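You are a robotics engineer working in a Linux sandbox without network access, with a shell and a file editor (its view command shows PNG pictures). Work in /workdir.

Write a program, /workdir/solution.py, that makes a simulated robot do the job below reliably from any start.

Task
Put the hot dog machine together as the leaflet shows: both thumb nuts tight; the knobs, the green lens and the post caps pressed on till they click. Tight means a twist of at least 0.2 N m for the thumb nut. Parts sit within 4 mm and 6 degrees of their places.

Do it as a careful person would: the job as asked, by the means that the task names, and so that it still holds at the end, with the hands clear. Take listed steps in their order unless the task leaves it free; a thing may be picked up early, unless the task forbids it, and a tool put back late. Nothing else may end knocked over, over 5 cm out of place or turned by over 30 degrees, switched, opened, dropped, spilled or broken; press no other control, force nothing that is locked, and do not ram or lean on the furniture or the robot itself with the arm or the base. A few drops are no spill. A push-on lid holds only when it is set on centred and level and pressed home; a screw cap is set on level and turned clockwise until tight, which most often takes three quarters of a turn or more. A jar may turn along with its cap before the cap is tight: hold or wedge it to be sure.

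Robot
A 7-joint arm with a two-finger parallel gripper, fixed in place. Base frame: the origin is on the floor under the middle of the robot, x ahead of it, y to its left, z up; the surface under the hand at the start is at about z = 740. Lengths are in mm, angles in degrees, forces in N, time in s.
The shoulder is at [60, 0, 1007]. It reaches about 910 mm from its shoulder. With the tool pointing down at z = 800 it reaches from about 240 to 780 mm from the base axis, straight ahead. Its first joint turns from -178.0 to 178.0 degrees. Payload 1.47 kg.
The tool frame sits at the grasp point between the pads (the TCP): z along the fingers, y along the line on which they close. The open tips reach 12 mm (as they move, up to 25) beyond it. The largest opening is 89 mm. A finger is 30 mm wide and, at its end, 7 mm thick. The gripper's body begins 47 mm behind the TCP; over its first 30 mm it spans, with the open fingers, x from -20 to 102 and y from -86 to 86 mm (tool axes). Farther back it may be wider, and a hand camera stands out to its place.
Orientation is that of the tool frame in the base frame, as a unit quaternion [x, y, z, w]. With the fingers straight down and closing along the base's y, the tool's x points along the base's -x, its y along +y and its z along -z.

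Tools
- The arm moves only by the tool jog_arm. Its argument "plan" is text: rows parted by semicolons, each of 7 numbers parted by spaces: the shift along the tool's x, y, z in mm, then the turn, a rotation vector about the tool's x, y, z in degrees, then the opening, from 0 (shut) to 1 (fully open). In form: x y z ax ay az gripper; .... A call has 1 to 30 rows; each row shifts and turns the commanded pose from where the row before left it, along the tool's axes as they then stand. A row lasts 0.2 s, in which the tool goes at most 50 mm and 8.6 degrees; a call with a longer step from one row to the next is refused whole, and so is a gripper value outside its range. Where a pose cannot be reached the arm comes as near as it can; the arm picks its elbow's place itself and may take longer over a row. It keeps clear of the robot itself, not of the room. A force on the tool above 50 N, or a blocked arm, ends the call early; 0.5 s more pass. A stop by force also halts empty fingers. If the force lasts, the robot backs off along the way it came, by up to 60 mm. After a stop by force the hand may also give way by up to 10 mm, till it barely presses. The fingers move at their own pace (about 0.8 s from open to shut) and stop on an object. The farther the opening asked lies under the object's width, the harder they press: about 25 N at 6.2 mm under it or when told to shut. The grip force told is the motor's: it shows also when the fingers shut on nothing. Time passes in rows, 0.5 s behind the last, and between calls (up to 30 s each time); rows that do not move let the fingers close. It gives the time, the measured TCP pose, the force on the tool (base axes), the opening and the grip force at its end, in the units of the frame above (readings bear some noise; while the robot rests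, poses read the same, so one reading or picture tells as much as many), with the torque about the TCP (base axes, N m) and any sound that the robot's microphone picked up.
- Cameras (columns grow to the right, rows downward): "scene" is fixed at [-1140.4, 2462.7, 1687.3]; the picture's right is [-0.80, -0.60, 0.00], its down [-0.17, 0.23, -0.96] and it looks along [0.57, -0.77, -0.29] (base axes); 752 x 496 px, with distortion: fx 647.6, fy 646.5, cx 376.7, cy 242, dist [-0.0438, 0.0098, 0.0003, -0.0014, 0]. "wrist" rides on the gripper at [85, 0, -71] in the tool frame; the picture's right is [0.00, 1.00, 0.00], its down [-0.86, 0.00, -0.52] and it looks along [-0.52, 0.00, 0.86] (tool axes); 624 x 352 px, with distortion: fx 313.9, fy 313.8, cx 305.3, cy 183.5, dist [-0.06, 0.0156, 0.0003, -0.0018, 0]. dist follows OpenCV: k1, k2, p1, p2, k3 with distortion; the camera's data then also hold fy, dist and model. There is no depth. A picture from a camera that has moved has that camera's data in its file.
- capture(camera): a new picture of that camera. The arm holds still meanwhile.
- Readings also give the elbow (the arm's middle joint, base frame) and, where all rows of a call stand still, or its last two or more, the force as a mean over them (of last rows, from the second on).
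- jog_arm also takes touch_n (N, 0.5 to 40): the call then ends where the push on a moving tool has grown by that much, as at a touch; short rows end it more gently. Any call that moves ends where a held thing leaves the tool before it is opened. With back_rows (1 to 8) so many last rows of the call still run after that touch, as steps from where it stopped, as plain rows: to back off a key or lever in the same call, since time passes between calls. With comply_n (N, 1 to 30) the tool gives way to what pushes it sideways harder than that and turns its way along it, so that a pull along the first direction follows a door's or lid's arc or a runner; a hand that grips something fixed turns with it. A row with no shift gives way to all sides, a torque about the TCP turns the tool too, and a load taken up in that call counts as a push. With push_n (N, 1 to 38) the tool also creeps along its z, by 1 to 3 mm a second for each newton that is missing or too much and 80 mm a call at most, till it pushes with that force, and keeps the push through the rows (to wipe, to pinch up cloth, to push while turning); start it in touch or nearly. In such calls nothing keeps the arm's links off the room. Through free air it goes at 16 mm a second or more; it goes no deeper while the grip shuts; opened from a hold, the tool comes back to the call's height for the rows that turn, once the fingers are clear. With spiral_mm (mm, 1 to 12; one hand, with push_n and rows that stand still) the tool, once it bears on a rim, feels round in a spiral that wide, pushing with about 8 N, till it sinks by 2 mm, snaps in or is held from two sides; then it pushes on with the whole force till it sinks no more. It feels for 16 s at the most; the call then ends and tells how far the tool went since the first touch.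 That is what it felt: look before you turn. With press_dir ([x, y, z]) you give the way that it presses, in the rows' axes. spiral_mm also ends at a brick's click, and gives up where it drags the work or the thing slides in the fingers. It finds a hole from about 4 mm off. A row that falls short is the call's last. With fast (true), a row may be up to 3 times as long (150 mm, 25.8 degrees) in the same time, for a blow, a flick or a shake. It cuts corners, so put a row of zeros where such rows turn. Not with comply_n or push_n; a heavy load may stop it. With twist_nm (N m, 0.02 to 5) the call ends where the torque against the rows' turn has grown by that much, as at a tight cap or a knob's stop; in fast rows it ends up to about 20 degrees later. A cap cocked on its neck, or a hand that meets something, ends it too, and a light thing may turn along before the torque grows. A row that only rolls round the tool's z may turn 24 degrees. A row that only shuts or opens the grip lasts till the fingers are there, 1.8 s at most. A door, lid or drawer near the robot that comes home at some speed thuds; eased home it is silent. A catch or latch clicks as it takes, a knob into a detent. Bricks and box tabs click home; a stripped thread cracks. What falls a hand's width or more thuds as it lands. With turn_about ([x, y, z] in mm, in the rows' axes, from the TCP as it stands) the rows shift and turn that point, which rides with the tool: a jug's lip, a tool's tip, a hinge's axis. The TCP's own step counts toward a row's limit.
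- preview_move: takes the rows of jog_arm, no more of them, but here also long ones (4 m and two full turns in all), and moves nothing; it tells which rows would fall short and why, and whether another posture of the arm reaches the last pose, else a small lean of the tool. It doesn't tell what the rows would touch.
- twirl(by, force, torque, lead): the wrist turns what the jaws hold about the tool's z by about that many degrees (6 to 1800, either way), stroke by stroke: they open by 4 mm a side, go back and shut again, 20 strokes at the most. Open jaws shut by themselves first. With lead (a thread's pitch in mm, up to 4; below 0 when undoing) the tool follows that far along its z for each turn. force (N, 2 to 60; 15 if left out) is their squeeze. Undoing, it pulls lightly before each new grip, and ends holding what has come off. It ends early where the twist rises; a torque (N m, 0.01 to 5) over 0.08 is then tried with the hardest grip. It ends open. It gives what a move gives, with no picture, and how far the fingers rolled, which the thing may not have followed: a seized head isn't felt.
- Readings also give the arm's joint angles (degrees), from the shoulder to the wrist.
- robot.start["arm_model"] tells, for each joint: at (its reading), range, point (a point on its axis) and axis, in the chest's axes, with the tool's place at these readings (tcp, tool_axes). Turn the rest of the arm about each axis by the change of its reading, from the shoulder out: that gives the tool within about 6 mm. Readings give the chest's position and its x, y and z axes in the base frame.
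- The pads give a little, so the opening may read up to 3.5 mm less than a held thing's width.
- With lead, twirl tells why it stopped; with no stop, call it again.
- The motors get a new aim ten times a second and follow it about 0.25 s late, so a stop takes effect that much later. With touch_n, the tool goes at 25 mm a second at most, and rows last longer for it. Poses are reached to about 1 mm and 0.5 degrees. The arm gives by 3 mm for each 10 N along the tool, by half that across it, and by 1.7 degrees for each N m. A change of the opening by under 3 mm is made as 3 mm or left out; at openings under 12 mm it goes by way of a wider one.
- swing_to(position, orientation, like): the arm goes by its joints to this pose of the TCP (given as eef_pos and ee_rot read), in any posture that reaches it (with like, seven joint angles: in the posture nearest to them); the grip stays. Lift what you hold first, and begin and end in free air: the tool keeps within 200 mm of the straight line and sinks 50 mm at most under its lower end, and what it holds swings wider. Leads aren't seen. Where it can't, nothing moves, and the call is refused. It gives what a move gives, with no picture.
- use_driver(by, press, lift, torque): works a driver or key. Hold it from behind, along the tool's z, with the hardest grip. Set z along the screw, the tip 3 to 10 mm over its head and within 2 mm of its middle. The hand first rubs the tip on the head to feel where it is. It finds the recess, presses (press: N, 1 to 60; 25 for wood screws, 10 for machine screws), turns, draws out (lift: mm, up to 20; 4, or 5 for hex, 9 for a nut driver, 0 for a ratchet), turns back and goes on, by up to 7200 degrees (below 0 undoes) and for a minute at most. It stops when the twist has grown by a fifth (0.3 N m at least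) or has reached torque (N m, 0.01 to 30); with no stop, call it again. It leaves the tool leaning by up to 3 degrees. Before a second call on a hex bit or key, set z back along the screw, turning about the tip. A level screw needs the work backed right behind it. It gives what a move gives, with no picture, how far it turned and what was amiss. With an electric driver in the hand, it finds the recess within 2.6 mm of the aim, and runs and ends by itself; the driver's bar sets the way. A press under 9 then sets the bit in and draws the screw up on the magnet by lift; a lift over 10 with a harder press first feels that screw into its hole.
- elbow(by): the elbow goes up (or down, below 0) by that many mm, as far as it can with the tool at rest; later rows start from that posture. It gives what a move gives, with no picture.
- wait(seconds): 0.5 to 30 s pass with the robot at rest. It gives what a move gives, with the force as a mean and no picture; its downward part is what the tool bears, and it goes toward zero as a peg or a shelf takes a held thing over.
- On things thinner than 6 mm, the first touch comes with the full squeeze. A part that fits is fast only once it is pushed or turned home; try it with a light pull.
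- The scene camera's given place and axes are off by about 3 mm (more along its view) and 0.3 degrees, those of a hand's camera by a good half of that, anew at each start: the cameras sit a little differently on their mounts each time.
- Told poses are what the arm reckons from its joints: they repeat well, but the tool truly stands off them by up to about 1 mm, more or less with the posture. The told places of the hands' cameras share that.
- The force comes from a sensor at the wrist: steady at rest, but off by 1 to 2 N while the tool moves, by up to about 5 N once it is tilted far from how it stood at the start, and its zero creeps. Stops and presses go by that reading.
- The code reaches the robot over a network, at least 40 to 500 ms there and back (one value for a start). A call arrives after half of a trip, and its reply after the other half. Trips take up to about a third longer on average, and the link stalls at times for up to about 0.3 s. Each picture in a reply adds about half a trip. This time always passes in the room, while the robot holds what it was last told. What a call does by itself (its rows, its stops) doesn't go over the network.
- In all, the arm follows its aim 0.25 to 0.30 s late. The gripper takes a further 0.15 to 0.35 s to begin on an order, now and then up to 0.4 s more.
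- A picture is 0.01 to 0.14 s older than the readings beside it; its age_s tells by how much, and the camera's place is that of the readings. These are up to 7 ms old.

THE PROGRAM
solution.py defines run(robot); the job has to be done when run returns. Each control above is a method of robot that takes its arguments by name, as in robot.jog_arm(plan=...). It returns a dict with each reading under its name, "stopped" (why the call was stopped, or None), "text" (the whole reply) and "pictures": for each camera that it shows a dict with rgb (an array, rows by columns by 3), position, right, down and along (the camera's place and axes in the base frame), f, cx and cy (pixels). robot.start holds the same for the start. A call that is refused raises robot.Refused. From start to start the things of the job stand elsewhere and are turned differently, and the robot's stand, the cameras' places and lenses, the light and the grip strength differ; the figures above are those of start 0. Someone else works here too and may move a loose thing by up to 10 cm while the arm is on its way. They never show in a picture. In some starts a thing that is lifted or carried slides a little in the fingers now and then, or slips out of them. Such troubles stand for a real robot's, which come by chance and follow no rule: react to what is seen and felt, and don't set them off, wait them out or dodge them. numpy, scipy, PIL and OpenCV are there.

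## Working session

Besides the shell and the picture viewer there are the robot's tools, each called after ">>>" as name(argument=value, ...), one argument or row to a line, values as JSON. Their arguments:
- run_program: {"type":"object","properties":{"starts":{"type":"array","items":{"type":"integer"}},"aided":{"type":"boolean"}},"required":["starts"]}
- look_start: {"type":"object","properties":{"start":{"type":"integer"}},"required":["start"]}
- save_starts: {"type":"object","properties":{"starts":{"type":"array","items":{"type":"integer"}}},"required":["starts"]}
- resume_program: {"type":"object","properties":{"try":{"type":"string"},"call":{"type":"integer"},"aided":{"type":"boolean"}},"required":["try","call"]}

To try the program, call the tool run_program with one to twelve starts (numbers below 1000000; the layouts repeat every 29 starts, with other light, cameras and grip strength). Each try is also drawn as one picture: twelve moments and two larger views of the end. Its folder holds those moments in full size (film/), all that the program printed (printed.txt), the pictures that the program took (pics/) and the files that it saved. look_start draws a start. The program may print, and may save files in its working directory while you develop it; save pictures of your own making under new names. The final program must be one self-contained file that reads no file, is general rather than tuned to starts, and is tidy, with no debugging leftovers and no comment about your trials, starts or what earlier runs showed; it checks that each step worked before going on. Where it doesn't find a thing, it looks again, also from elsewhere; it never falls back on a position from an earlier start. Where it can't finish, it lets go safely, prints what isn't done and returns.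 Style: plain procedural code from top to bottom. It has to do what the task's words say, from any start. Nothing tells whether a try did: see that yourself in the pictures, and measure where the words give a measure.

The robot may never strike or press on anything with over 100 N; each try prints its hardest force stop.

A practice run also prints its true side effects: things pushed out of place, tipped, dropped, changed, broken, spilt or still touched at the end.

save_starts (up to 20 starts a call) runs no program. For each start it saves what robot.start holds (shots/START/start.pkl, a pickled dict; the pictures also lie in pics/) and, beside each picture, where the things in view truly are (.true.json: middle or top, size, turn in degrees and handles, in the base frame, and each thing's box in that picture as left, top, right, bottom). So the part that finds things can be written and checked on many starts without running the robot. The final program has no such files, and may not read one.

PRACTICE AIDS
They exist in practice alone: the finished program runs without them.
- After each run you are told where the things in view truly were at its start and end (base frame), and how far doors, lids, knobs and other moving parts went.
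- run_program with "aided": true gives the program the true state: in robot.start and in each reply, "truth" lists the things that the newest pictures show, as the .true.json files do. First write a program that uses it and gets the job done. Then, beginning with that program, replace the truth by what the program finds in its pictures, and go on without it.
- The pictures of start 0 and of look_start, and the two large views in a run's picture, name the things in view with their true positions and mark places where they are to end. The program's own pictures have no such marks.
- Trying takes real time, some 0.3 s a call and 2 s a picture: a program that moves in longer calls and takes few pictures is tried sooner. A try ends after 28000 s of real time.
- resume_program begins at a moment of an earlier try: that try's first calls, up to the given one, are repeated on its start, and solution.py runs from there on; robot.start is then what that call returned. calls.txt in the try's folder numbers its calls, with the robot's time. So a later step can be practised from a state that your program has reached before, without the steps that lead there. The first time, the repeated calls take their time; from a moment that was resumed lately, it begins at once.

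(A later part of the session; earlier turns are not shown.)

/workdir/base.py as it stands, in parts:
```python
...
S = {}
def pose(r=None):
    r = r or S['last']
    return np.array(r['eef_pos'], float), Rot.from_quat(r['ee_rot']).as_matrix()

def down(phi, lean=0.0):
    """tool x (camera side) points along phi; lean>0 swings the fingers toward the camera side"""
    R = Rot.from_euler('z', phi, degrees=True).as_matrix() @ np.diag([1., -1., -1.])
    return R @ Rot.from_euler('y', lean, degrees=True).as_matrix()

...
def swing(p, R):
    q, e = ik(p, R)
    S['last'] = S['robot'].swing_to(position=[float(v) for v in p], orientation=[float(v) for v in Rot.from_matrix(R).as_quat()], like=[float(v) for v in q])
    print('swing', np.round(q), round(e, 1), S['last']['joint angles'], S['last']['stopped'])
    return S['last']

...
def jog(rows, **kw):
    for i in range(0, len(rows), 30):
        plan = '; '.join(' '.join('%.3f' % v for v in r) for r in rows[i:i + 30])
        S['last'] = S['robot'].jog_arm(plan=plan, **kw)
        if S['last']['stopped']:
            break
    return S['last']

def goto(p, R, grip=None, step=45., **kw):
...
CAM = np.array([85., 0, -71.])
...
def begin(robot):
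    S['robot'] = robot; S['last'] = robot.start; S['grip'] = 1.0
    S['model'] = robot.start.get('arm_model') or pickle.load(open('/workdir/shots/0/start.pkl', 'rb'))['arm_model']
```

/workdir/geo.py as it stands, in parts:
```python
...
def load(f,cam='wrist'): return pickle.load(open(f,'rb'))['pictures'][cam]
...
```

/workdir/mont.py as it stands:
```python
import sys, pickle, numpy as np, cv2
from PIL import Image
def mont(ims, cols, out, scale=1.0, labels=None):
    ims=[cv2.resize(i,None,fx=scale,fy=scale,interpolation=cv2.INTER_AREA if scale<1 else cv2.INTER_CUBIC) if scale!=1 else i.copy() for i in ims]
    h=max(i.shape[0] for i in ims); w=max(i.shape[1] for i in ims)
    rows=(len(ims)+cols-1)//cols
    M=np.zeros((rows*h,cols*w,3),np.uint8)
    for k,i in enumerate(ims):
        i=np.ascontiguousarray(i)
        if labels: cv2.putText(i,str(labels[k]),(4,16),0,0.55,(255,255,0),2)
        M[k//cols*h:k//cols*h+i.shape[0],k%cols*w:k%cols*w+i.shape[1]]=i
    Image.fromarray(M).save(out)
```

View /workdir/tmp/a.png

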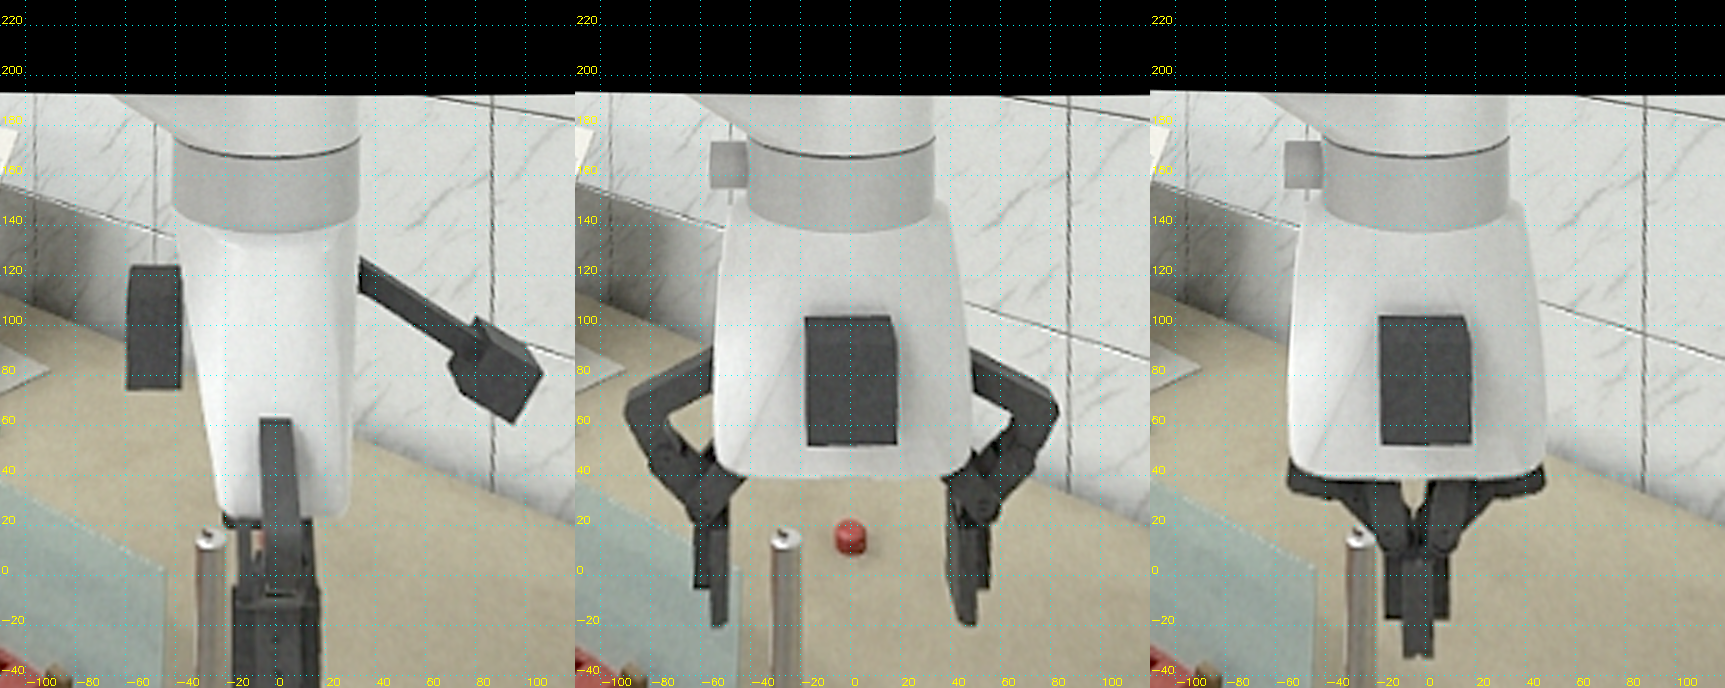

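View /workdir/tmp/b.png

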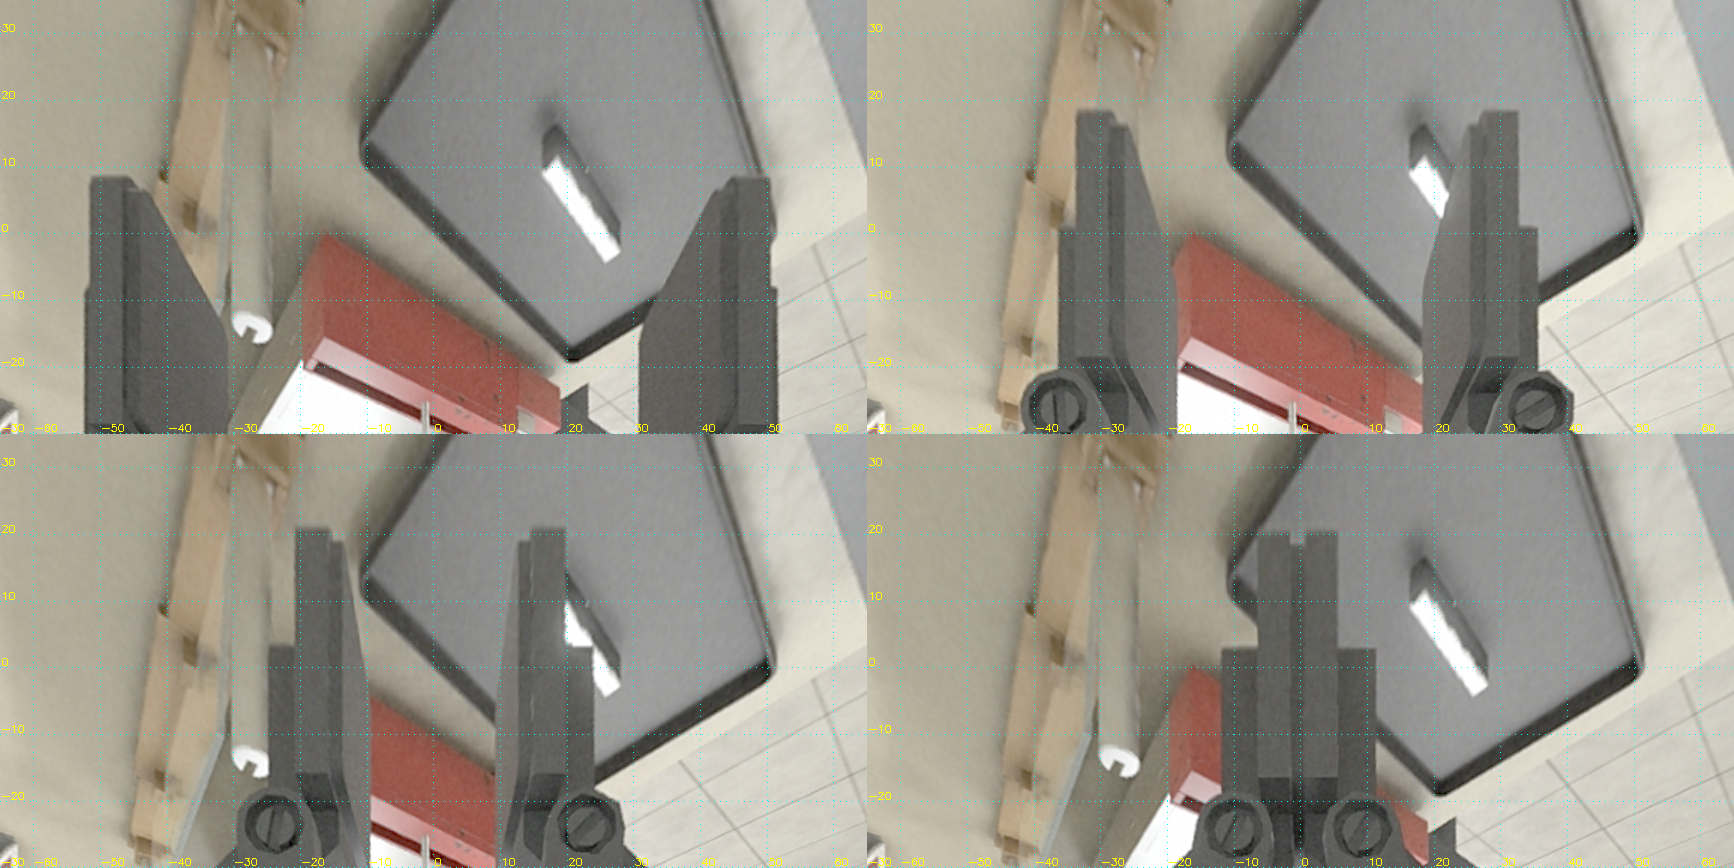

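```bash
cd /workdir; cat > body.py <<'E'

def run(robot):
    begin(robot)
    np.set_printoptions(suppress=True, linewidth=200)
    rng = np.random.default_rng(0)
    P = np.array([450, -420, 900.]); R = down(-50)
    swing([450, -420, 1000], R)
    goto(P, R, 0.0)
    cmd = [None]
    def step(d, rv=(0,0,0), n=1, **kw):
        r = jog([list(np.array(d) / n) + list(np.array(rv) / n) + [0]] * n, **kw); return r
    p0, R0 = pose(); acc = np.zeros(3)
    def show(tag):
        p1, R1 = pose(); print(tag, 'err', np.round(R0.T @ (p1 - p0) - acc, 2), np.round(Rot.from_matrix(R0.T @ R1).as_rotvec(degrees=True), 2), S['last']['joint angles'], S['last']['time_s'], S['last']['stopped'], S['last']['contact_force'])
    for i in range(12):
        d = rng.normal(size=3); d *= 3 / np.linalg.norm(d); acc += d; step(d); show('3mm')
        if i % 3 == 0: step([0, 0, 0]); show('   0')
    for i in range(12):
        d = np.array([0, 0.4, 0]); acc += d; step(d); show('0.4y')
    for i in range(8):
        d = np.array([-0.4, 0, 0]); acc += d; step(d); show('-0.4x')
    for i in range(8):
        d = np.array([0, 0, 5.]); acc += d; step(d, touch_n=5); show('5z')
    for i in range(6):
        step([0, 0, 0], (0, 0, 0.2)); show('0.2 deg')
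    step([0, 0, 0], (0, 0, -1.2)); show('back')
    goto([560, -420, 785], R, 0.0)
    for n, t in ((20, 3), (5, 3), (30, 10)):
        r = step([0, 0, 30], n=n, touch_n=t); print(r['text'])
        r = robot.wait(seconds=0.5); print(r['eef_pos'], r['mean force'])
        r = step([0, 0, 0]); print(r['eef_pos'], r['contact_force'])
        r = step([0, 0, 2]); print(r['eef_pos'], r['contact_force'])
        r = step([0, 0, -20]); print(r['eef_pos'], r['contact_force'])
    step([0, 0, 15])
    r = step([0, 0, 0], n=10, push_n=10); print(r['text'])
    r = step([0, 0, -20]); print(r['eef_pos'], r['contact_force'])
    step([0, 0, 15])
    r = step([0, 0, 0], n=3, push_n=15, spiral_mm=3); print(r['text'])
    r = step([0, 0, -20]); print(r['eef_pos'], r['contact_force'])
    for g in (0.15, 0.3, 0.45, 0.6, 1.0):
        jog([[0, 0, 0, 0, 0, 0, g]])
        r = jog([[0, 0, 1.5, 0, 0, 0, g]] * 30, touch_n=2); print(g, r['opening'], r['eef_pos'], r['contact_force'])
        jog([[0, 0, -25, 0, 0, 0, g]])
E
cat base.py body.py > solution.py
```

```text
(no output)
```

>>> run_program(
  starts=[18],
  aided=true,
)

```text
start 18: the program ran to its end; ended at 146 s after 90 calls; force stops 0; side effects: none; picture: runs/008_start18/film.png
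truly, at the start (base frame, mm): hot dog machine middle [336.0, -35.0, 800.0], turned -87.0 degrees; grease tray middle [353.0, -320.0, 753.0], turned -4.0 degrees; steel roller middle [385.0, 357.0, 764.0], turned 0.0 degrees; steel roller middle [385.0, 315.0, 764.0], turned 0.0 degrees; steel roller middle [385.0, 271.0, 764.0], turned 0.0 degrees; steel roller middle [385.0, 225.0, 764.0], turned 0.0 degrees; steel roller middle [385.0, 181.0, 764.0], turned 0.0 degrees; bearing strip middle [302.0, 420.0, 754.0], turned 88.0 degrees; bearing cover middle [336.0, -455.0, 751.0], turned -87.0 degrees; guard post middle [530.0, 114.0, 823.0], turned 92.0 degrees; bearing strip middle [426.0, 528.0, 754.0], turned 145.0 degrees; bearing cover middle [304.0, -558.0, 751.0], turned -75.0 degrees; guard post middle [540.0, -260.0, 823.0], turned -88.0 degrees; guard pane middle [538.0, -73.0, 804.0], turned -88.0 degrees; thumb nut middle [564.0, -499.0, 747.0], turned -108.0 degrees; heat knob middle [555.0, -618.0, 750.0], turned -151.0 degrees
truly, at the end (base frame, mm): hot dog machine middle [336.0, -35.0, 800.0], turned -87.0 degrees; grease tray middle [353.0, -320.0, 753.0], turned -4.0 degrees; steel roller middle [385.0, 357.0, 764.0], turned 0.0 degrees; steel roller middle [385.0, 315.0, 764.0], turned 0.0 degrees; steel roller middle [385.0, 271.0, 764.0], turned 0.0 degrees; steel roller middle [385.0, 225.0, 764.0], turned 0.0 degrees; steel roller middle [385.0, 181.0, 764.0], turned 0.0 degrees; bearing strip middle [302.0, 420.0, 754.0], turned 88.0 degrees; bearing cover middle [336.0, -455.0, 751.0], turned -87.0 degrees; guard post middle [530.0, 114.0, 823.0], turned 92.0 degrees; bearing strip middle [426.0, 528.0, 754.0], turned 145.0 degrees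; bearing cover middle [304.0, -558.0, 751.0], turned -75.0 degrees; guard post middle [540.0, -260.0, 823.0], turned -88.0 degrees; guard pane middle [538.0, -73.0, 804.0], turned -88.0 degrees; thumb nut middle [564.0, -499.0, 747.0], turned -108.0 degrees; heat knob middle [555.0, -618.0, 750.0], turned -151.0 degrees
ow a turn about the tool's z of: [190.0, -210.0]
chest position: [-0.1, 0.1, 1006.8]
chest axes: [[1.0, 0.0, 0.0], [0.0, 1.0, 0.0], [0.0, 0.0, 1.0]]
stopped in row 5: the force on the tool changed by as much as was asked; the commanded pose now lies on the row's line, as far along as the tool got
[559.7, -420.2, 764.5] [0.0, 0.32, -0.25]
[559.7, -420.2, 764.5] [0.1, 0.3, -0.3]
[559.8, -420.3, 764.4] [-1.2, 1.1, 3.0]
[559.9, -420.1, 782.2] [-0.1, 0.0, 0.4]
time_s: 81.0
eef_pos: [560.0, -420.3, 764.4]
ee_rot: [0.906, -0.423, -0.001, 0.0]
contact_force: [-0.3, 0.7, 0.6]
moment: [-0.06, -0.03, 0.0]
opening: 0.0
grasp_force: 21.8
joint angles: [-39.2, 49.8, -1.2, 77.4, 1.1, 52.9, 9.4]
elbow: [259.0, -164.0, 1156.1]
joints allow a turn about the tool's z of: [190.0, -210.0]
chest position: [-0.1, 0.1, 1006.8]
chest axes: [[1.0, 0.0, 0.0], [0.0, 1.0, 0.0], [0.0, 0.0, 1.0]]
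stopped in row 25: the force on the tool changed by as much as was asked; the commanded pose now lies on the row's line, as far along as the tool got
[560.0, -420.3, 764.4] [-0.19, 0.53, 0.3]
[560.0, -420.3, 764.4] [-0.2, 0.7, 0.2]
[560.1, -420.4, 764.3] [-1.3, 1.4, 3.3]
[559.8, -420.3, 782.0] [0.1, 0.3, -0.1]
time_s: 89.4
eef_pos: [560.3, -420.7, 764.2]
ee_rot: [0.906, -0.423, 0.001, 0.0]
contact_force: [-3.7, 3.1, 10.1]
mean force: [-3.49, 3.29, 8.61]
moment: [0.06, 0.07, 0.0]
opening: 0.0
grasp_force: 21.6
joint angles: [-39.1, 49.9, -1.4, 77.3, 1.3, 52.8, 9.3]
elbow: [259.1, -163.9, 1155.9]
joints allow a turn about the tool's z of: [190.0, -210.0]
chest position: [-0.3, 0.3, 1006.8]
chest axes: [[1.0, 0.0, 0.0003], [0.0, 1.0, -0.0002], [-0.0003, 0.0002, 1.0]]
[559.6, -420.3, 776.9] [0.0, 0.1, -0.1]
time_s: 108.8
eef_pos: [563.3, -420.6, 764.5]
ee_rot: [0.902, -0.431, -0.001, 0.002]
contact_force: [-4.7, 4.2, 9.6]
mean force: [-0.81, 0.36, 7.91]
moment: [0.03, 0.07, 0.01]
opening: 0.0
grasp_force: 20.9
joint angles: [-38.1, 50.5, -2.4, 76.2, 2.1, 53.5, 10.2]
elbow: [263.0, -162.0, 1152.8]
joints allow a turn about the tool's z of: [190.0, -210.0]
the tool went since the first touch: [3.2, 0.0, 0.0]
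chest position: [-0.4, 0.3, 1006.8]
chest axes: [[1.0, 0.0, 0.0003], [0.0, 1.0, -0.0002], [-0.0003, 0.0002, 1.0]]
[562.5, -420.4, 779.6] [0.1, 0.1, 0.3]
0.15 13.0 [563.0, -420.7, 765.0] [-0.5, 0.2, 0.4]
0.3 26.6 [562.8, -420.5, 765.0] [0.0, 0.4, 0.5]
0.45 40.0 [562.9, -420.7, 764.4] [-0.2, 0.1, 0.0]
0.6 52.9 [563.0, -420.6, 762.4] [-0.2, 0.1, 0.0]
1.0 88.9 [563.2, -420.4, 757.4] [-0.2, 0.0, 0.1]
```

```bash
cd /workdir; d=$(ls -d runs/*_start18 | tail -1); grep -v -E "^(chest|elbow|joints allow|ee_rot|opening|grasp_force|joint angles)" $d/printed.txt | sed 's/err //; s/None.*//'
```

```text
swing [-47.  19.   0.  87.   0.  74.   3.] 0.0 [-46.6, 19.4, -0.6, 86.4, 0.2, 74.1, 2.6] 
goto [0.3 0.5 0.1] [ 0.    0.   -0.05] [-46.0, 23.1, -1.2, 97.8, 0.5, 59.2, 2.6] 
3mm [ 0.03  0.97 -0.19] [0. 0. 0.] [-46.0, 23.4, -1.2, 97.8, 0.5, 58.9, 2.6] 7.7 
   0 [ 0.02  0.83 -0.19] [0. 0. 0.] [-46.0, 23.4, -1.2, 97.7, 0.5, 58.9, 2.6] 8.7 
3mm [-0.11  0.06  0.26] [-0.1   0.05  0.  ] [-45.8, 23.6, -1.2, 97.8, 0.5, 58.6, 2.9] 9.7 
3mm [-0.2   0.88  0.56] [0. 0. 0.] [-45.9, 23.9, -1.3, 97.2, 0.6, 58.9, 2.7] 10.7 
3mm [-0.19  0.74  0.77] [0. 0. 0.] [-45.8, 23.4, -1.2, 98.0, 0.5, 58.6, 2.8] 11.8 
   0 [-0.05  0.72  0.57] [0. 0. 0.] [-45.8, 23.4, -1.2, 97.9, 0.5, 58.7, 2.8] 12.8 
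3mm [ 0.32  1.03 -0.12] [0. 0. 0.] [-45.8, 22.9, -1.2, 98.4, 0.5, 58.7, 2.8] 13.8 
3mm [ 0.19  0.45 -0.13] [-0.1   0.05  0.  ] [-45.6, 22.4, -1.2, 98.9, 0.5, 58.7, 3.1] 14.8 
3mm [0.11 1.14 0.21] [0. 0. 0.] [-45.8, 22.5, -1.3, 98.7, 0.6, 58.8, 2.7] 15.8 
   0 [0.02 0.93 0.11] [0. 0. 0.] [-45.8, 22.5, -1.3, 98.7, 0.5, 58.8, 2.7] 16.9 
3mm [-0.64  0.33  0.63] [0. 0. 0.] [-45.7, 23.0, -1.3, 98.2, 0.5, 58.8, 2.9] 17.9 
3mm [-0.17  0.98  0.43] [0. 0. 0.] [-45.7, 23.4, -1.3, 97.3, 0.6, 59.4, 2.8] 18.9 
3mm [ 0.33 -0.01  0.  ] [0. 0. 0.] [-45.5, 23.0, -1.3, 97.9, 0.5, 59.1, 3.0] 19.9 
   0 [0.42 0.2  0.  ] [0. 0. 0.] [-45.6, 23.0, -1.3, 97.9, 0.5, 59.1, 3.0] 20.9 
3mm [-0.17  0.61  0.26] [0. 0. 0.] [-45.5, 22.4, -1.3, 98.8, 0.5, 58.8, 3.1] 22.0 
3mm [-0.13  1.3   0.2 ] [0. 0. 0.] [-45.6, 22.9, -1.3, 98.2, 0.6, 58.9, 2.9] 23.0 
0.4y [-0.22  0.69  0.2 ] [0. 0. 0.] [-45.6, 22.9, -1.3, 98.3, 0.6, 58.9, 2.9] 24.1 
0.4y [-0.22  0.29  0.2 ] [0. 0. 0.] [-45.6, 22.9, -1.3, 98.3, 0.6, 58.9, 2.9] 25.1 
0.4y [-0.43  0.76  0.1 ] [0. 0. 0.] [-45.7, 22.9, -1.4, 98.3, 0.6, 58.8, 2.8] 26.2 
0.4y [-0.44  0.22  0.1 ] [0. 0. 0.] [-45.7, 22.9, -1.4, 98.3, 0.6, 58.8, 2.8] 27.2 
0.4y [-0.27  1.01 -0.1 ] [0. 0. 0.] [-45.8, 22.9, -1.4, 98.3, 0.6, 58.8, 2.7] 28.2 
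0.4y [-0.28  0.47 -0.1 ] [0. 0. 0.] [-45.7, 22.9, -1.4, 98.3, 0.6, 58.8, 2.7] 29.3 
0.4y [-0.2   0.14 -0.1 ] [0. 0. 0.] [-45.7, 22.9, -1.4, 98.3, 0.6, 58.8, 2.7] 30.3 
0.4y [-0.32  0.81  0.1 ] [0. 0. 0.] [-45.8, 22.8, -1.4, 98.4, 0.6, 58.8, 2.6] 31.4 
0.4y [-0.33  0.27  0.1 ] [0. 0. 0.] [-45.8, 22.8, -1.4, 98.4, 0.6, 58.8, 2.6] 32.4 
0.4y [-0.33 -0.13  0.1 ] [0. 0. 0.] [-45.8, 22.8, -1.4, 98.4, 0.6, 58.8, 2.6] 33.4 
0.4y [-0.36  0.75  0.1 ] [0. 0. 0.] [-45.9, 22.8, -1.5, 98.4, 0.6, 58.8, 2.5] 34.4 
0.4y [-0.37  0.21  0.1 ] [0. 0. 0.] [-45.9, 22.8, -1.5, 98.4, 0.6, 58.8, 2.5] 35.4 
-0.4x [0.03 0.21 0.1 ] [0. 0. 0.] [-45.9, 22.8, -1.5, 98.4, 0.6, 58.8, 2.5] 36.5 
-0.4x [0.43 0.21 0.1 ] [0. 0. 0.] [-45.9, 22.8, -1.5, 98.4, 0.6, 58.8, 2.5] 37.5 
-0.4x [-0.24  0.23 -0.1 ] [0. 0. 0.] [-45.9, 22.6, -1.5, 98.7, 0.6, 58.7, 2.5] 38.5 
-0.4x [0.16 0.23 0.1 ] [0. 0. 0.] [-45.9, 22.6, -1.5, 98.7, 0.6, 58.7, 2.5] 39.5 
-0.4x [-0.22  0.23 -0.2 ] [0. 0. 0.] [-45.9, 22.4, -1.5, 98.9, 0.6, 58.6, 2.5] 40.5 
-0.4x [ 0.04  0.24 -0.  ] [0. 0. 0.] [-45.9, 22.4, -1.5, 98.9, 0.6, 58.6, 2.5] 41.6 
-0.4x [ 0.44  0.24 -0.  ] [0. 0. 0.] [-45.9, 22.4, -1.5, 98.9, 0.6, 58.6, 2.5] 42.6 
-0.4x [-0.09  0.11  0.1 ] [0. 0. 0.] [-45.9, 22.2, -1.5, 99.2, 0.6, 58.5, 2.5] 43.6 
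5z [0.25 0.01 0.7 ] [0. 0. 0.] [-45.8, 22.7, -1.5, 99.5, 0.6, 57.8, 2.5] 44.6 
5z [-0.37  0.14  0.1 ] [0. 0. 0.] [-45.8, 22.9, -1.5, 100.0, 0.7, 57.1, 2.5] 45.6 
5z [-0.16  0.19  0.3 ] [-0.05 -0.1   0.  ] [-45.8, 23.3, -1.5, 100.3, 0.7, 56.5, 2.5] 46.7 
5z [0.19 0.09 0.2 ] [0. 0. 0.] [-45.8, 23.7, -1.6, 100.6, 0.7, 55.7, 2.4] 47.7 
5z [ 0.18 -0.05  0.3 ] [0. 0. 0.] [-45.8, 24.1, -1.6, 100.9, 0.7, 55.1, 2.4] 48.7 
5z [-0.58  0.23  0.5 ] [0. 0. 0.] [-45.7, 24.4, -1.6, 101.4, 0.8, 54.3, 2.4] 49.8 
5z [-0.6  -0.05  0.6 ] [0. 0. 0.] [-45.7, 24.7, -1.6, 101.7, 0.8, 53.6, 2.4] 50.8 
5z [-0.31  0.06  0.7 ] [-0.05 -0.1   0.  ] [-45.7, 25.2, -1.6, 101.9, 0.8, 53.0, 2.4] 51.8 
0.2 deg [-0.03  0.04  0.3 ] [0. 0. 0.] [-45.7, 25.2, -1.6, 101.9, 0.8, 53.0, 2.4] 52.8 
0.2 deg [-0.1  -0.03  0.4 ] [0.   0.   0.51] [-45.6, 25.2, -1.7, 101.9, 0.9, 53.0, 2.8] 53.8 
0.2 deg [-0.03  0.04  0.4 ] [0.   0.   0.51] [-45.6, 25.2, -1.7, 101.9, 0.9, 53.0, 2.8] 54.9 
0.2 deg [-0.1  -0.03  0.4 ] [0.   0.   0.87] [-45.5, 25.2, -1.8, 101.9, 0.9, 53.0, 3.3] 55.9 
0.2 deg [-0.09  0.11  0.4 ] [0.   0.   0.87] [-45.5, 25.2, -1.8, 101.9, 0.9, 53.0, 3.3] 56.9 
0.2 deg [-0.09  0.11  0.4 ] [0.   0.   0.87] [-45.5, 25.2, -1.8, 101.9, 0.9, 53.0, 3.3] 57.9 
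back [-0.09  0.11  0.4 ] [0. 0. 0.] [-45.7, 25.2, -1.7, 101.9, 0.8, 53.0, 2.4] 59.0 
goto [ 0.2 -0.4  1.1] [-0.1   0.05 -0.05] [-39.4, 47.7, -0.9, 77.1, 0.6, 55.1, 9.7] 
time_s: 64.5
eef_pos: [559.8, -420.0, 764.5]
contact_force: [0.3, 0.1, 0.4]
moment: [-0.02, 0.01, 0.0]
stopped in row 16: the force on the tool changed by as much as was asked; the commanded pose now lies on the row's line, as far along as the tool got
[559.7, -420.0, 764.5] [0.13, 0.07, 0.37]
[559.7, -420.0, 764.5] [0.1, -0.1, 0.3]
[559.8, -420.0, 764.4] [-1.2, 1.4, 3.3]
[559.1, -419.3, 780.9] [-0.1, 0.5, -0.6]
time_s: 70.8
eef_pos: [559.6, -420.1, 764.5]
contact_force: [-0.1, 0.4, 0.2]
moment: [-0.04, 0.0, 0.0]
stopped in row 5: the force on the tool changed by as much as was asked; the commanded pose now lies on the row's line, as far along as the tool got
[559.7, -420.2, 764.5] [0.0, 0.32, -0.25]
[559.7, -420.2, 764.5] [0.1, 0.3, -0.3]
[559.8, -420.3, 764.4] [-1.2, 1.1, 3.0]
[559.9, -420.1, 782.2] [-0.1, 0.0, 0.4]
time_s: 81.0
eef_pos: [560.0, -420.3, 764.4]
contact_force: [-0.3, 0.7, 0.6]
moment: [-0.06, -0.03, 0.0]
stopped in row 25: the force on the tool changed by as much as was asked; the commanded pose now lies on the row's line, as far along as the tool got
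[560.0, -420.3, 764.4] [-0.19, 0.53, 0.3]
[560.0, -420.3, 764.4] [-0.2, 0.7, 0.2]
[560.1, -420.4, 764.3] [-1.3, 1.4, 3.3]
[559.8, -420.3, 782.0] [0.1, 0.3, -0.1]
time_s: 89.4
eef_pos: [560.3, -420.7, 764.2]
contact_force: [-3.7, 3.1, 10.1]
mean force: [-3.49, 3.29, 8.61]
moment: [0.06, 0.07, 0.0]
[559.6, -420.3, 776.9] [0.0, 0.1, -0.1]
time_s: 108.8
eef_pos: [563.3, -420.6, 764.5]
contact_force: [-4.7, 4.2, 9.6]
mean force: [-0.81, 0.36, 7.91]
moment: [0.03, 0.07, 0.01]
the tool went since the first touch: [3.2, 0.0, 0.0]
[562.5, -420.4, 779.6] [0.1, 0.1, 0.3]
0.15 13.0 [563.0, -420.7, 765.0] [-0.5, 0.2, 0.4]
0.3 26.6 [562.8, -420.5, 765.0] [0.0, 0.4, 0.5]
0.45 40.0 [562.9, -420.7, 764.4] [-0.2, 0.1, 0.0]
0.6 52.9 [563.0, -420.6, 762.4] [-0.2, 0.1, 0.0]
1.0 88.9 [563.2, -420.4, 757.4] [-0.2, 0.0, 0.1]
```

```bash
cd /workdir; df -h . | tail -1; cat > body.py <<'E'
import json
LOG = []
def shot(tag):
    r = S['robot'].capture(camera='wrist')
    LOG.append(dict(tag=tag, truth=r.get('truth'), state={k: v for k, v in S['last'].items() if k not in ('pictures', 'truth')}, pic=r['pictures']['wrist']))

def cam_pose(c, phi, lean):
    R = down(phi, lean)
    swing(np.array(c) - R @ CAM, R)

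def run(robot):
    begin(robot)
    m = [t for t in robot.start['truth'] if t['name'] == 'hot dog machine'][0]
    th = (m['yaw'] + 90 + 90) % 180 - 90
    def at(az, r, z): return [60 + r * np.cos(np.radians(az)), r * np.sin(np.radians(az)), z]
    p0, R0 = pose()
    goto([p0[0], p0[1], 1130], R0)
    for az in (-30, 30):
        cam_pose(at(az, 480, 1260), az, 12); shot('find')
    for az in (60, 30, 0, -30, -60):
        cam_pose(at(th + az, 520, 1230), th + az, 12); shot('near')
    for az in (-60, -30, 0, 30, 60):
        cam_pose(at(th + az, 620, 1230), th + az, 28); shot('far')
    c = np.array(m['centre'][:2] + [1100.])
    for d, lean in ((90, 18), (0, 18), (-90, 18)):
        a = np.radians(th + d)
        cam_pose(c + 30 * np.array([np.cos(a), np.sin(a), 0]) * (1 if d else 0), th + d, lean); shot('cal')
    pickle.dump(dict(start={k: v for k, v in robot.start.items() if k != 'pictures'}, log=LOG), open('log.pkl', 'wb'))
E
cat base.py body.py | sed "s/^    print('swing'.*//; s/^    print('goto'.*//" > solution.py
```

```text
/dev/vda        252G  1.6G   80G   2% /
```

>>> run_program(
  starts=[29,30,34,45],
  aided=true,
)

```text
start 29: the program ran to its end; ended at 46 s after 31 calls; force stops 0; side effects: none; picture: runs/009_start29/film.png
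truly, at the start (base frame, mm): hot dog machine middle [375.0, 118.0, 800.0], turned -90.0 degrees; grease tray middle [410.0, -187.0, 753.0], turned -177.0 degrees; steel roller middle [368.0, 511.0, 764.0], turned -1.0 degrees; steel roller middle [367.0, 469.0, 764.0], turned -1.0 degrees; steel roller middle [365.0, 425.0, 764.0], turned -1.0 degrees; steel roller middle [364.0, 379.0, 764.0], turned -1.0 degrees; steel roller middle [363.0, 335.0, 764.0], turned -1.0 degrees; bearing strip middle [413.0, 700.0, 754.0], turned 80.0 degrees; bearing cover middle [404.0, -323.0, 751.0], turned -86.0 degrees; guard post middle [583.0, 334.0, 823.0], turned 96.0 degrees; bearing strip middle [349.0, 600.0, 754.0], turned 88.0 degrees; bearing cover middle [380.0, -388.0, 751.0], turned -90.0 degrees; guard post middle [624.0, -38.0, 823.0], turned -84.0 degrees; guard pane middle [606.0, 148.0, 804.0], turned -84.0 degrees; thumb nut middle [558.0, -469.0, 747.0], turned 118.0 degrees; heat knob middle [671.0, -139.0, 750.0], turned 147.0 degrees
truly, at the end (base frame, mm): hot dog machine middle [375.0, 118.0, 800.0], turned -90.0 degrees; grease tray middle [410.0, -187.0, 753.0], turned -177.0 degrees; steel roller middle [368.0, 511.0, 764.0], turned -1.0 degrees; steel roller middle [367.0, 469.0, 764.0], turned -1.0 degrees; steel roller middle [365.0, 425.0, 764.0], turned -1.0 degrees; steel roller middle [364.0, 379.0, 764.0], turned -1.0 degrees; steel roller middle [363.0, 335.0, 764.0], turned -1.0 degrees; bearing strip middle [413.0, 700.0, 754.0], turned 80.0 degrees; bearing cover middle [404.0, -323.0, 751.0], turned -86.0 degrees; guard post middle [583.0, 334.0, 823.0], turned 96.0 degrees; bearing strip middle [349.0, 600.0, 754.0], turned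 88.0 degrees; bearing cover middle [380.0, -388.0, 751.0], turned -90.0 degrees; guard post middle [624.0, -38.0, 823.0], turned -84.0 degrees; guard pane middle [606.0, 148.0, 804.0], turned -84.0 degrees; post cap middle [711.0, 56.0, 748.0], turned -7.0 degrees; post cap middle [581.0, -318.0, 748.0], turned 170.0 degrees

start 30: the program ran to its end; ended at 42 s after 31 calls; force stops 0; side effects: none; picture: runs/009_start30/film.png
truly, at the start (base frame, mm): hot dog machine middle [408.0, -46.0, 800.0], turned 94.0 degrees; grease tray middle [399.0, -339.0, 753.0], turned 1.0 degrees; steel roller middle [397.0, 368.0, 764.0], turned 1.0 degrees; steel roller middle [397.0, 326.0, 764.0], turned 1.0 degrees; steel roller middle [398.0, 282.0, 764.0], turned 1.0 degrees; steel roller middle [398.0, 236.0, 764.0], turned 1.0 degrees; steel roller middle [399.0, 192.0, 764.0], turned 1.0 degrees; bearing strip middle [350.0, 424.0, 754.0], turned -89.0 degrees; bearing cover middle [416.0, -474.0, 751.0], turned -88.0 degrees; guard post middle [591.0, 142.0, 823.0], turned 91.0 degrees; bearing strip middle [434.0, 519.0, 754.0], turned 132.0 degrees; bearing cover middle [376.0, -535.0, 751.0], turned -90.0 degrees; guard post middle [595.0, -232.0, 823.0], turned -89.0 degrees; guard pane middle [595.0, -45.0, 804.0], turned -89.0 degrees; thumb nut middle [556.0, -447.0, 747.0], turned 153.0 degrees; heat knob middle [695.0, -106.0, 750.0], turned 62.0 degrees
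truly, at the end (base frame, mm): hot dog machine middle [408.0, -46.0, 800.0], turned 94.0 degrees; grease tray middle [399.0, -339.0, 753.0], turned 1.0 degrees; steel roller middle [397.0, 368.0, 764.0], turned 1.0 degrees; steel roller middle [397.0, 326.0, 764.0], turned 1.0 degrees; steel roller middle [398.0, 282.0, 764.0], turned 1.0 degrees; steel roller middle [398.0, 236.0, 764.0], turned 1.0 degrees; steel roller middle [399.0, 192.0, 764.0], turned 1.0 degrees; bearing strip middle [350.0, 424.0, 754.0], turned -89.0 degrees; bearing cover middle [416.0, -474.0, 751.0], turned -88.0 degrees; guard post middle [591.0, 142.0, 823.0], turned 91.0 degrees; bearing strip middle [434.0, 519.0, 754.0], turned 132.0 degrees; bearing cover middle [376.0, -535.0, 751.0], turned -90.0 degrees; guard post middle [595.0, -232.0, 823.0], turned -89.0 degrees; guard pane middle [595.0, -45.0, 804.0], turned -89.0 degrees; heat knob middle [695.0, -106.0, 750.0], turned 62.0 degrees; lamp lens middle [675.0, -11.0, 747.0], turned 73.0 degrees

start 34: the program crashed; ended at 31 s after 28 calls; force stops 0; side effects: none; picture: runs/009_start34/film.png
truly, at the start (base frame, mm): hot dog machine middle [345.0, -201.0, 800.0], turned 44.0 degrees; grease tray middle [157.0, -400.0, 753.0], turned -46.0 degrees; steel roller middle [694.0, 42.0, 764.0], turned -58.0 degrees; steel roller middle [659.0, 20.0, 764.0], turned -58.0 degrees; steel roller middle [621.0, -3.0, 764.0], turned -58.0 degrees; steel roller middle [582.0, -28.0, 764.0], turned -58.0 degrees; steel roller middle [545.0, -51.0, 764.0], turned -58.0 degrees; bearing strip middle [785.0, 159.0, 754.0], turned -138.0 degrees; bearing cover middle [33.0, -483.0, 751.0], turned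 -122.0 degrees; guard post middle [631.0, -225.0, 823.0], turned 45.0 degrees; bearing strip middle [849.0, 6.0, 754.0], turned -129.0 degrees; bearing cover middle [3.0, -692.0, 751.0], turned 35.0 degrees; guard post middle [366.0, -489.0, 823.0], turned -135.0 degrees; guard pane middle [500.0, -359.0, 804.0], turned -135.0 degrees; heat knob middle [351.0, -607.0, 750.0], turned 9.0 degrees; post cap middle [346.0, -699.0, 748.0], turned 119.0 degrees
truly, at the end (base frame, mm): hot dog machine middle [345.0, -201.0, 800.0], turned 44.0 degrees; grease tray middle [157.0, -400.0, 753.0], turned -46.0 degrees; steel roller middle [694.0, 42.0, 764.0], turned -58.0 degrees; steel roller middle [659.0, 20.0, 764.0], turned -58.0 degrees; steel roller middle [621.0, -3.0, 764.0], turned -58.0 degrees; steel roller middle [582.0, -28.0, 764.0], turned -58.0 degrees; steel roller middle [545.0, -51.0, 764.0], turned -58.0 degrees; bearing strip middle [785.0, 159.0, 754.0], turned -138.0 degrees; bearing cover middle [33.0, -483.0, 751.0], turned -122.0 degrees; guard post middle [631.0, -225.0, 823.0], turned 45.0 degrees; bearing strip middle [849.0, 6.0, 754.0], turned -129.0 degrees; bearing cover middle [3.0, -692.0, 751.0], turned 35.0 degrees; guard post middle [366.0, -489.0, 823.0], turned -135.0 degrees; guard pane middle [500.0, -359.0, 804.0], turned -135.0 degrees; heat knob middle [351.0, -607.0, 750.0], turned 9.0 degrees; thumb nut middle [251.0, -619.0, 747.0], turned -170.0 degrees
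Traceback (most recent call last):
  File "solution.py", line 115, in run
    cam_pose(c + 30 * np.array([np.cos(a), np.sin(a), 0]) * (1 if d else 0), th + d, lean); shot('cal')
    ~~~~~~~~^^^^^^^^^^^^^^^^^^^^^^^^^^^^^^^^^^^^^^^^^^^^^^^^^^^^^^^^^^^^^^^^^^^^^^^^^^^^^^
  File "solution.py", line 97, in cam_pose
    swing(np.array(c) - R @ CAM, R)
    ~~~~~^^^^^^^^^^^^^^^^^^^^^^^^^^
  File "solution.py", line 43, in swing
    S['last'] = S['robot'].swing_to(position=[float(v) for v in p], orientation=[float(v) for v in Rot.from_matrix(R).as_quat()], like=[float(v) for v in q])
                ~~~~~~~~~~~~~~~~~~~^^^^^^^^^^^^^^^^^^^^^^^^^^^^^^^^^^^^^^^^^^^^^^^^^^^^^^^^^^^^^^^^^^^^^^^^^^^^^^^^^^^^^^^^^^^^^^^^^^^^^^^^^^^^^^^^^^^^^^^^^^
Refused: it found no way there; nothing moved

start 45: the program ran to its end; ended at 38 s after 31 calls; force stops 0; side effects: none; picture: runs/009_start45/film.png
truly, at the start (base frame, mm): hot dog machine middle [330.0, 314.0, 800.0], turned -46.0 degrees; grease tray middle [520.0, 124.0, 753.0], turned 45.0 degrees; steel roller middle [54.0, 594.0, 764.0], turned 46.0 degrees; steel roller middle [-66.0, 740.0, 752.0], turned 48.0 degrees; steel roller middle [117.0, 535.0, 764.0], turned 46.0 degrees; steel roller middle [150.0, 503.0, 764.0], turned 46.0 degrees; steel roller middle [182.0, 473.0, 764.0], turned 46.0 degrees; bearing strip middle [-74.0, 604.0, 754.0], turned 140.0 degrees; bearing cover middle [667.0, 48.0, 751.0], turned -29.0 degrees; guard post middle [317.0, 601.0, 823.0], turned 134.0 degrees; bearing strip middle [-60.0, 675.0, 754.0], turned -45.0 degrees; bearing cover middle [744.0, -91.0, 751.0], turned -48.0 degrees; guard post middle [579.0, 334.0, 823.0], turned -46.0 degrees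; guard pane middle [450.0, 469.0, 804.0], turned -46.0 degrees; thumb nut middle [672.0, 430.0, 747.0], turned 28.0 degrees; heat knob middle [424.0, 588.0, 750.0], turned 64.0 degrees
truly, at the end (base frame, mm): hot dog machine middle [330.0, 314.0, 800.0], turned -46.0 degrees; grease tray middle [520.0, 124.0, 753.0], turned 45.0 degrees; steel roller middle [54.0, 594.0, 764.0], turned 46.0 degrees; steel roller middle [-66.0, 740.0, 752.0], turned 48.0 degrees; steel roller middle [117.0, 535.0, 764.0], turned 46.0 degrees; steel roller middle [150.0, 503.0, 764.0], turned 46.0 degrees; steel roller middle [182.0, 473.0, 764.0], turned 46.0 degrees; bearing strip middle [-74.0, 604.0, 754.0], turned 140.0 degrees; bearing cover middle [667.0, 48.0, 751.0], turned -29.0 degrees; guard post middle [317.0, 601.0, 823.0], turned 134.0 degrees; bearing strip middle [-60.0, 675.0, 754.0], turned -45.0 degrees; bearing cover middle [744.0, -91.0, 751.0], turned -48.0 degrees; guard post middle [579.0, 334.0, 823.0], turned -46.0 degrees; guard pane middle [450.0, 469.0, 804.0], turned -46.0 degrees; thumb nut middle [672.0, 430.0, 747.0], turned 28.0 degrees; heat knob middle [424.0, 588.0, 750.0], turned 64.0 degrees
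```

```bash
cd /workdir; d=$(ls -d runs/*_start34 | tail -1); python3 -c "
from geo import *
from mont import *
D=pickle.load(open('$d/log.pkl','rb'))
mont([l['pic']['rgb'] for l in D['log']],4,'tmp/a.png',0.75,[l['tag'] for l in D['log']])
"
```

```text
Traceback (most recent call last):
  File "<string>", line 4, in <module>
    D=pickle.load(open('runs/009_start34/log.pkl','rb'))
                  ~~~~^^^^^^^^^^^^^^^^^^^^^^^^^^^^^^^^^
FileNotFoundError: [Errno 2] No such file or directory: 'runs/009_start34/log.pkl'
```

View /workdir/tmp/a.png

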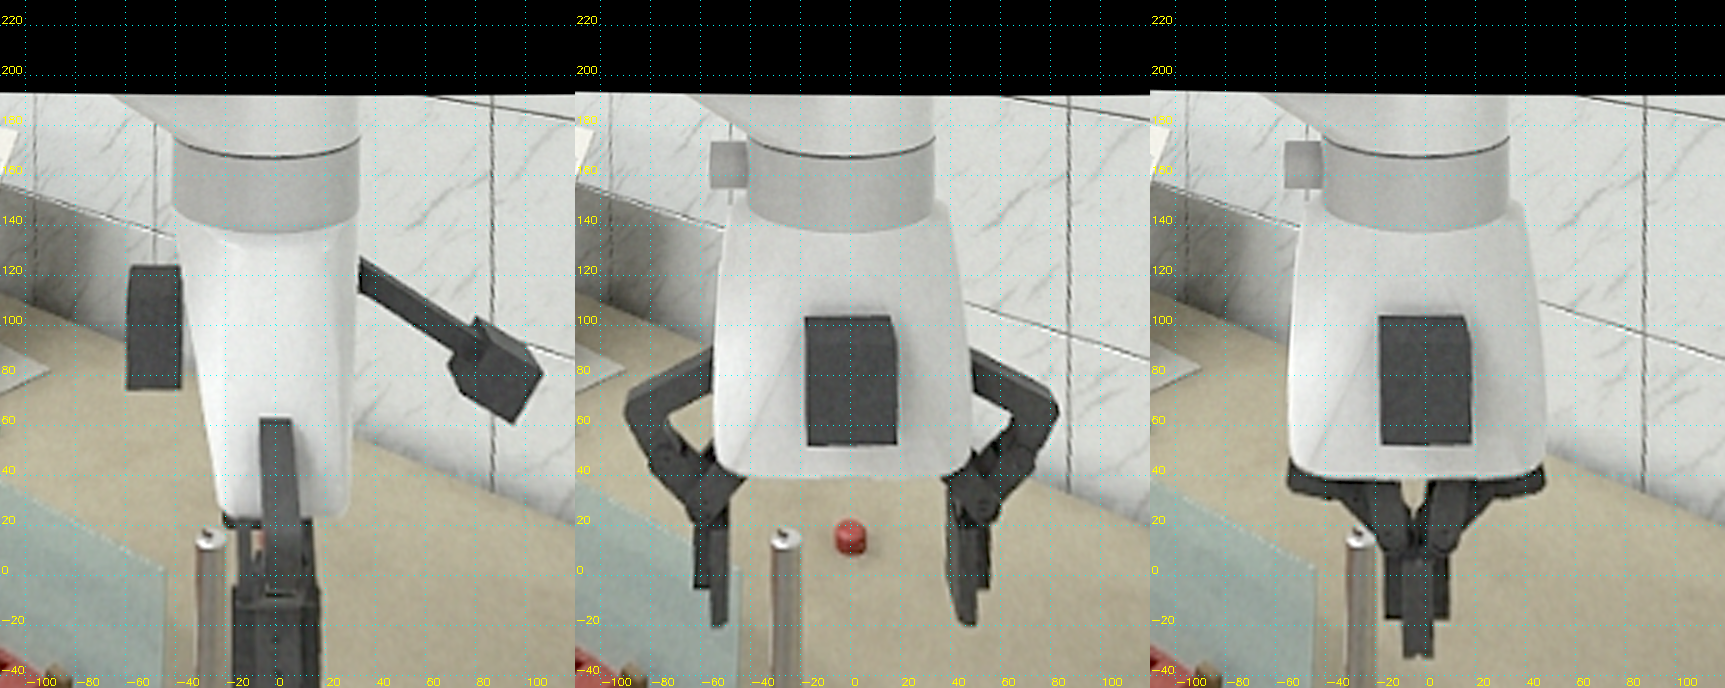

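```bash
cd /workdir; sed -n 5,30p runs/006_start18/printed.txt | grep -E "swing|refused|goto" | cut -c1-150 | head -24; python3 - <<'E'
import re
s=open('body.py').read()
s=s.replace("for d, lean in ((90, 18), (0, 18), (-90, 18)):","for d, lean, o in ((90, 14, 50), (0, 8, 100), (-90, 14, 50)):").replace("c + 30 * np.array([np.cos(a), np.sin(a), 0]) * (1 if d else 0)","c + o * np.array([np.cos(a), np.sin(a), 0])")
s=s.replace("    swing(np.array(c) - R @ CAM, R)","    try: swing(np.array(c) - R @ CAM, R)\n    except S['robot'].Refused: print('refused', c, phi); goto(np.array(c) - R @ CAM, R)")
open('body.py','w').write(s)
E
cat base.py body.py | sed "s/^    print('swing'.*//; s/^    print('goto'.*//" > solution.py; python3 -c "
from geo import *
from mont import *
D=pickle.load(open('runs/009_start45/log.pkl','rb'))
mont([l['pic']['rgb'] for l in D['log']],4,'tmp/a.png',0.75,[l['tag'] for l in D['log']])
"
```

```text
swing [-14. -68.   0. 159.  -0.  89. -14.] 0.0 [-13.9, -67.7, 0.1, 158.9, 0.0, 88.7, -13.8] None
goto [-0.4  0.6  0.5] [-0.11  0.23 -0.11] [-13.5, -68.4, 0.0, 180.8, -0.1, 67.8, -13.3] None [-0.4, 0.2, 0.0]
goto [-0.7 -0.1 -0.7] [ 0.23 -0.34  0.46] [-13.1, -68.3, -0.6, 159.2, -0.4, 89.0, -13.6] None [0.3, -0.1, 0.1]
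swing [  14. -103.    0.  170.   -5.   94.   13.] 0.0 [13.7, -103.6, 0.6, 170.2, -4.3, 93.8, 12.8] None
goto [ -0.5  -0.  132.9] [-0.21 -0.04 -0.15] [13.6, -104.7, 0.6, 171.3, -4.3, 93.9, 12.7] None [0.1, 0.5, 0.1]
mach2 refused it found no way there; nothing moved
swing [ 31. -60.   0. 156. -13.  92. -59.] 0.0 [30.9, -59.9, -0.2, 156.2, -12.8, 91.7, -58.6] None
goto [-0.7 -0.4  0.1] [-0.36 -0.12 -0.31] [30.3, -57.7, -1.1, 174.8, -15.0, 71.3, -54.1] None [-0.2, 0.2, -0.5]
goto [0.4 0.2 0. ] [ 0.4  -0.38  0.22] [31.0, -60.7, 0.1, 156.6, -12.9, 91.6, -58.3] None [0.2, 0.2, 0.0]
mach4 refused it found no way there; nothing moved
swing [ 43. -73.   0. 162.  -7.  83.  43.] 0.0 [40.6, -72.8, 1.3, 162.5, -5.5, 82.8, 41.2] None
goto [-0.7  1.1  0.2] [ 0.37  0.48 -0.31] [56.7, -78.3, -19.4, 181.0, -27.7, 72.0, 59.5] None [-0.9, 0.1, 0.2]
goto [-0.5 -0.3 -0.2] [-0.24 -0.35  0.09] [63.5, -74.5, -12.0, 161.5, -19.9, 87.6, 59.9] None [-0.2, -0.2, -0.5]
mach6 refused it found no way there; nothing moved
swing [ 21. -31.   0. 141.  -0.  69. -69.] 0.0 [21.2, -30.8, -0.3, 141.6, -0.2, 69.1, -68.9] None
goto [-0.7  0.2  0. ] [-0.08  0.24 -0.16] [21.4, -25.4, -0.3, 151.4, -0.2, 54.2, -68.7] None [-0.7, 0.3, -0.4]
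goto [-0.3  0.   0.5] [ 0.08 -0.24  0.  ] [21.5, -30.8, -0.4, 141.5, -0.2, 69.3, -68.7] None [-0.1, 0.2, -0.5]
swing [ 18. -32.   0. 142.  -0.  70. 108.] 0.0 [15.1, -32.0, 2.7, 142.3, 1.5, 69.5, 106.9] None
goto [-0.7 -0.5 -0.4] [-0.08  0.24 -0.16] [16.0, -26.6, 2.1, 152.4, 1.2, 54.5, 107.2] None [-0.5, 0.3, -0.5]
goto [0.8 0.2 0.1] [ 0.08 -0.41  0.  ] [15.3, -31.9, 2.4, 142.3, 1.4, 69.5, 106.9] None [-0.3, -0.1, -0.5]
swing [ -28.  -23.    0.  136.   -0.   67. -118.] 0.0 [-24.8, -23.2, -2.7, 135.8, -0.9, 67.5, -116.8] None
goto [-0.4 -1.2  0.3] [-0.41  0.08  0.32] [-24.2, -18.1, -3.5, 145.5, -1.9, 52.5, -116.6] None [0.1, 0.3, -0.1]
goto [-0.3  1.2 -1. ] [-0.08 -0.08  0.  ] [-25.7, -23.6, -1.8, 136.3, -1.2, 67.1, -117.1] None [0.1, -0.2, -0.1]
swing [-30. -22.   0. 135.  -0.  67.  60.] 0.0 [-30.7, -21.6, 0.6, 134.5, 0.2, 67.3, 59.9] None
```

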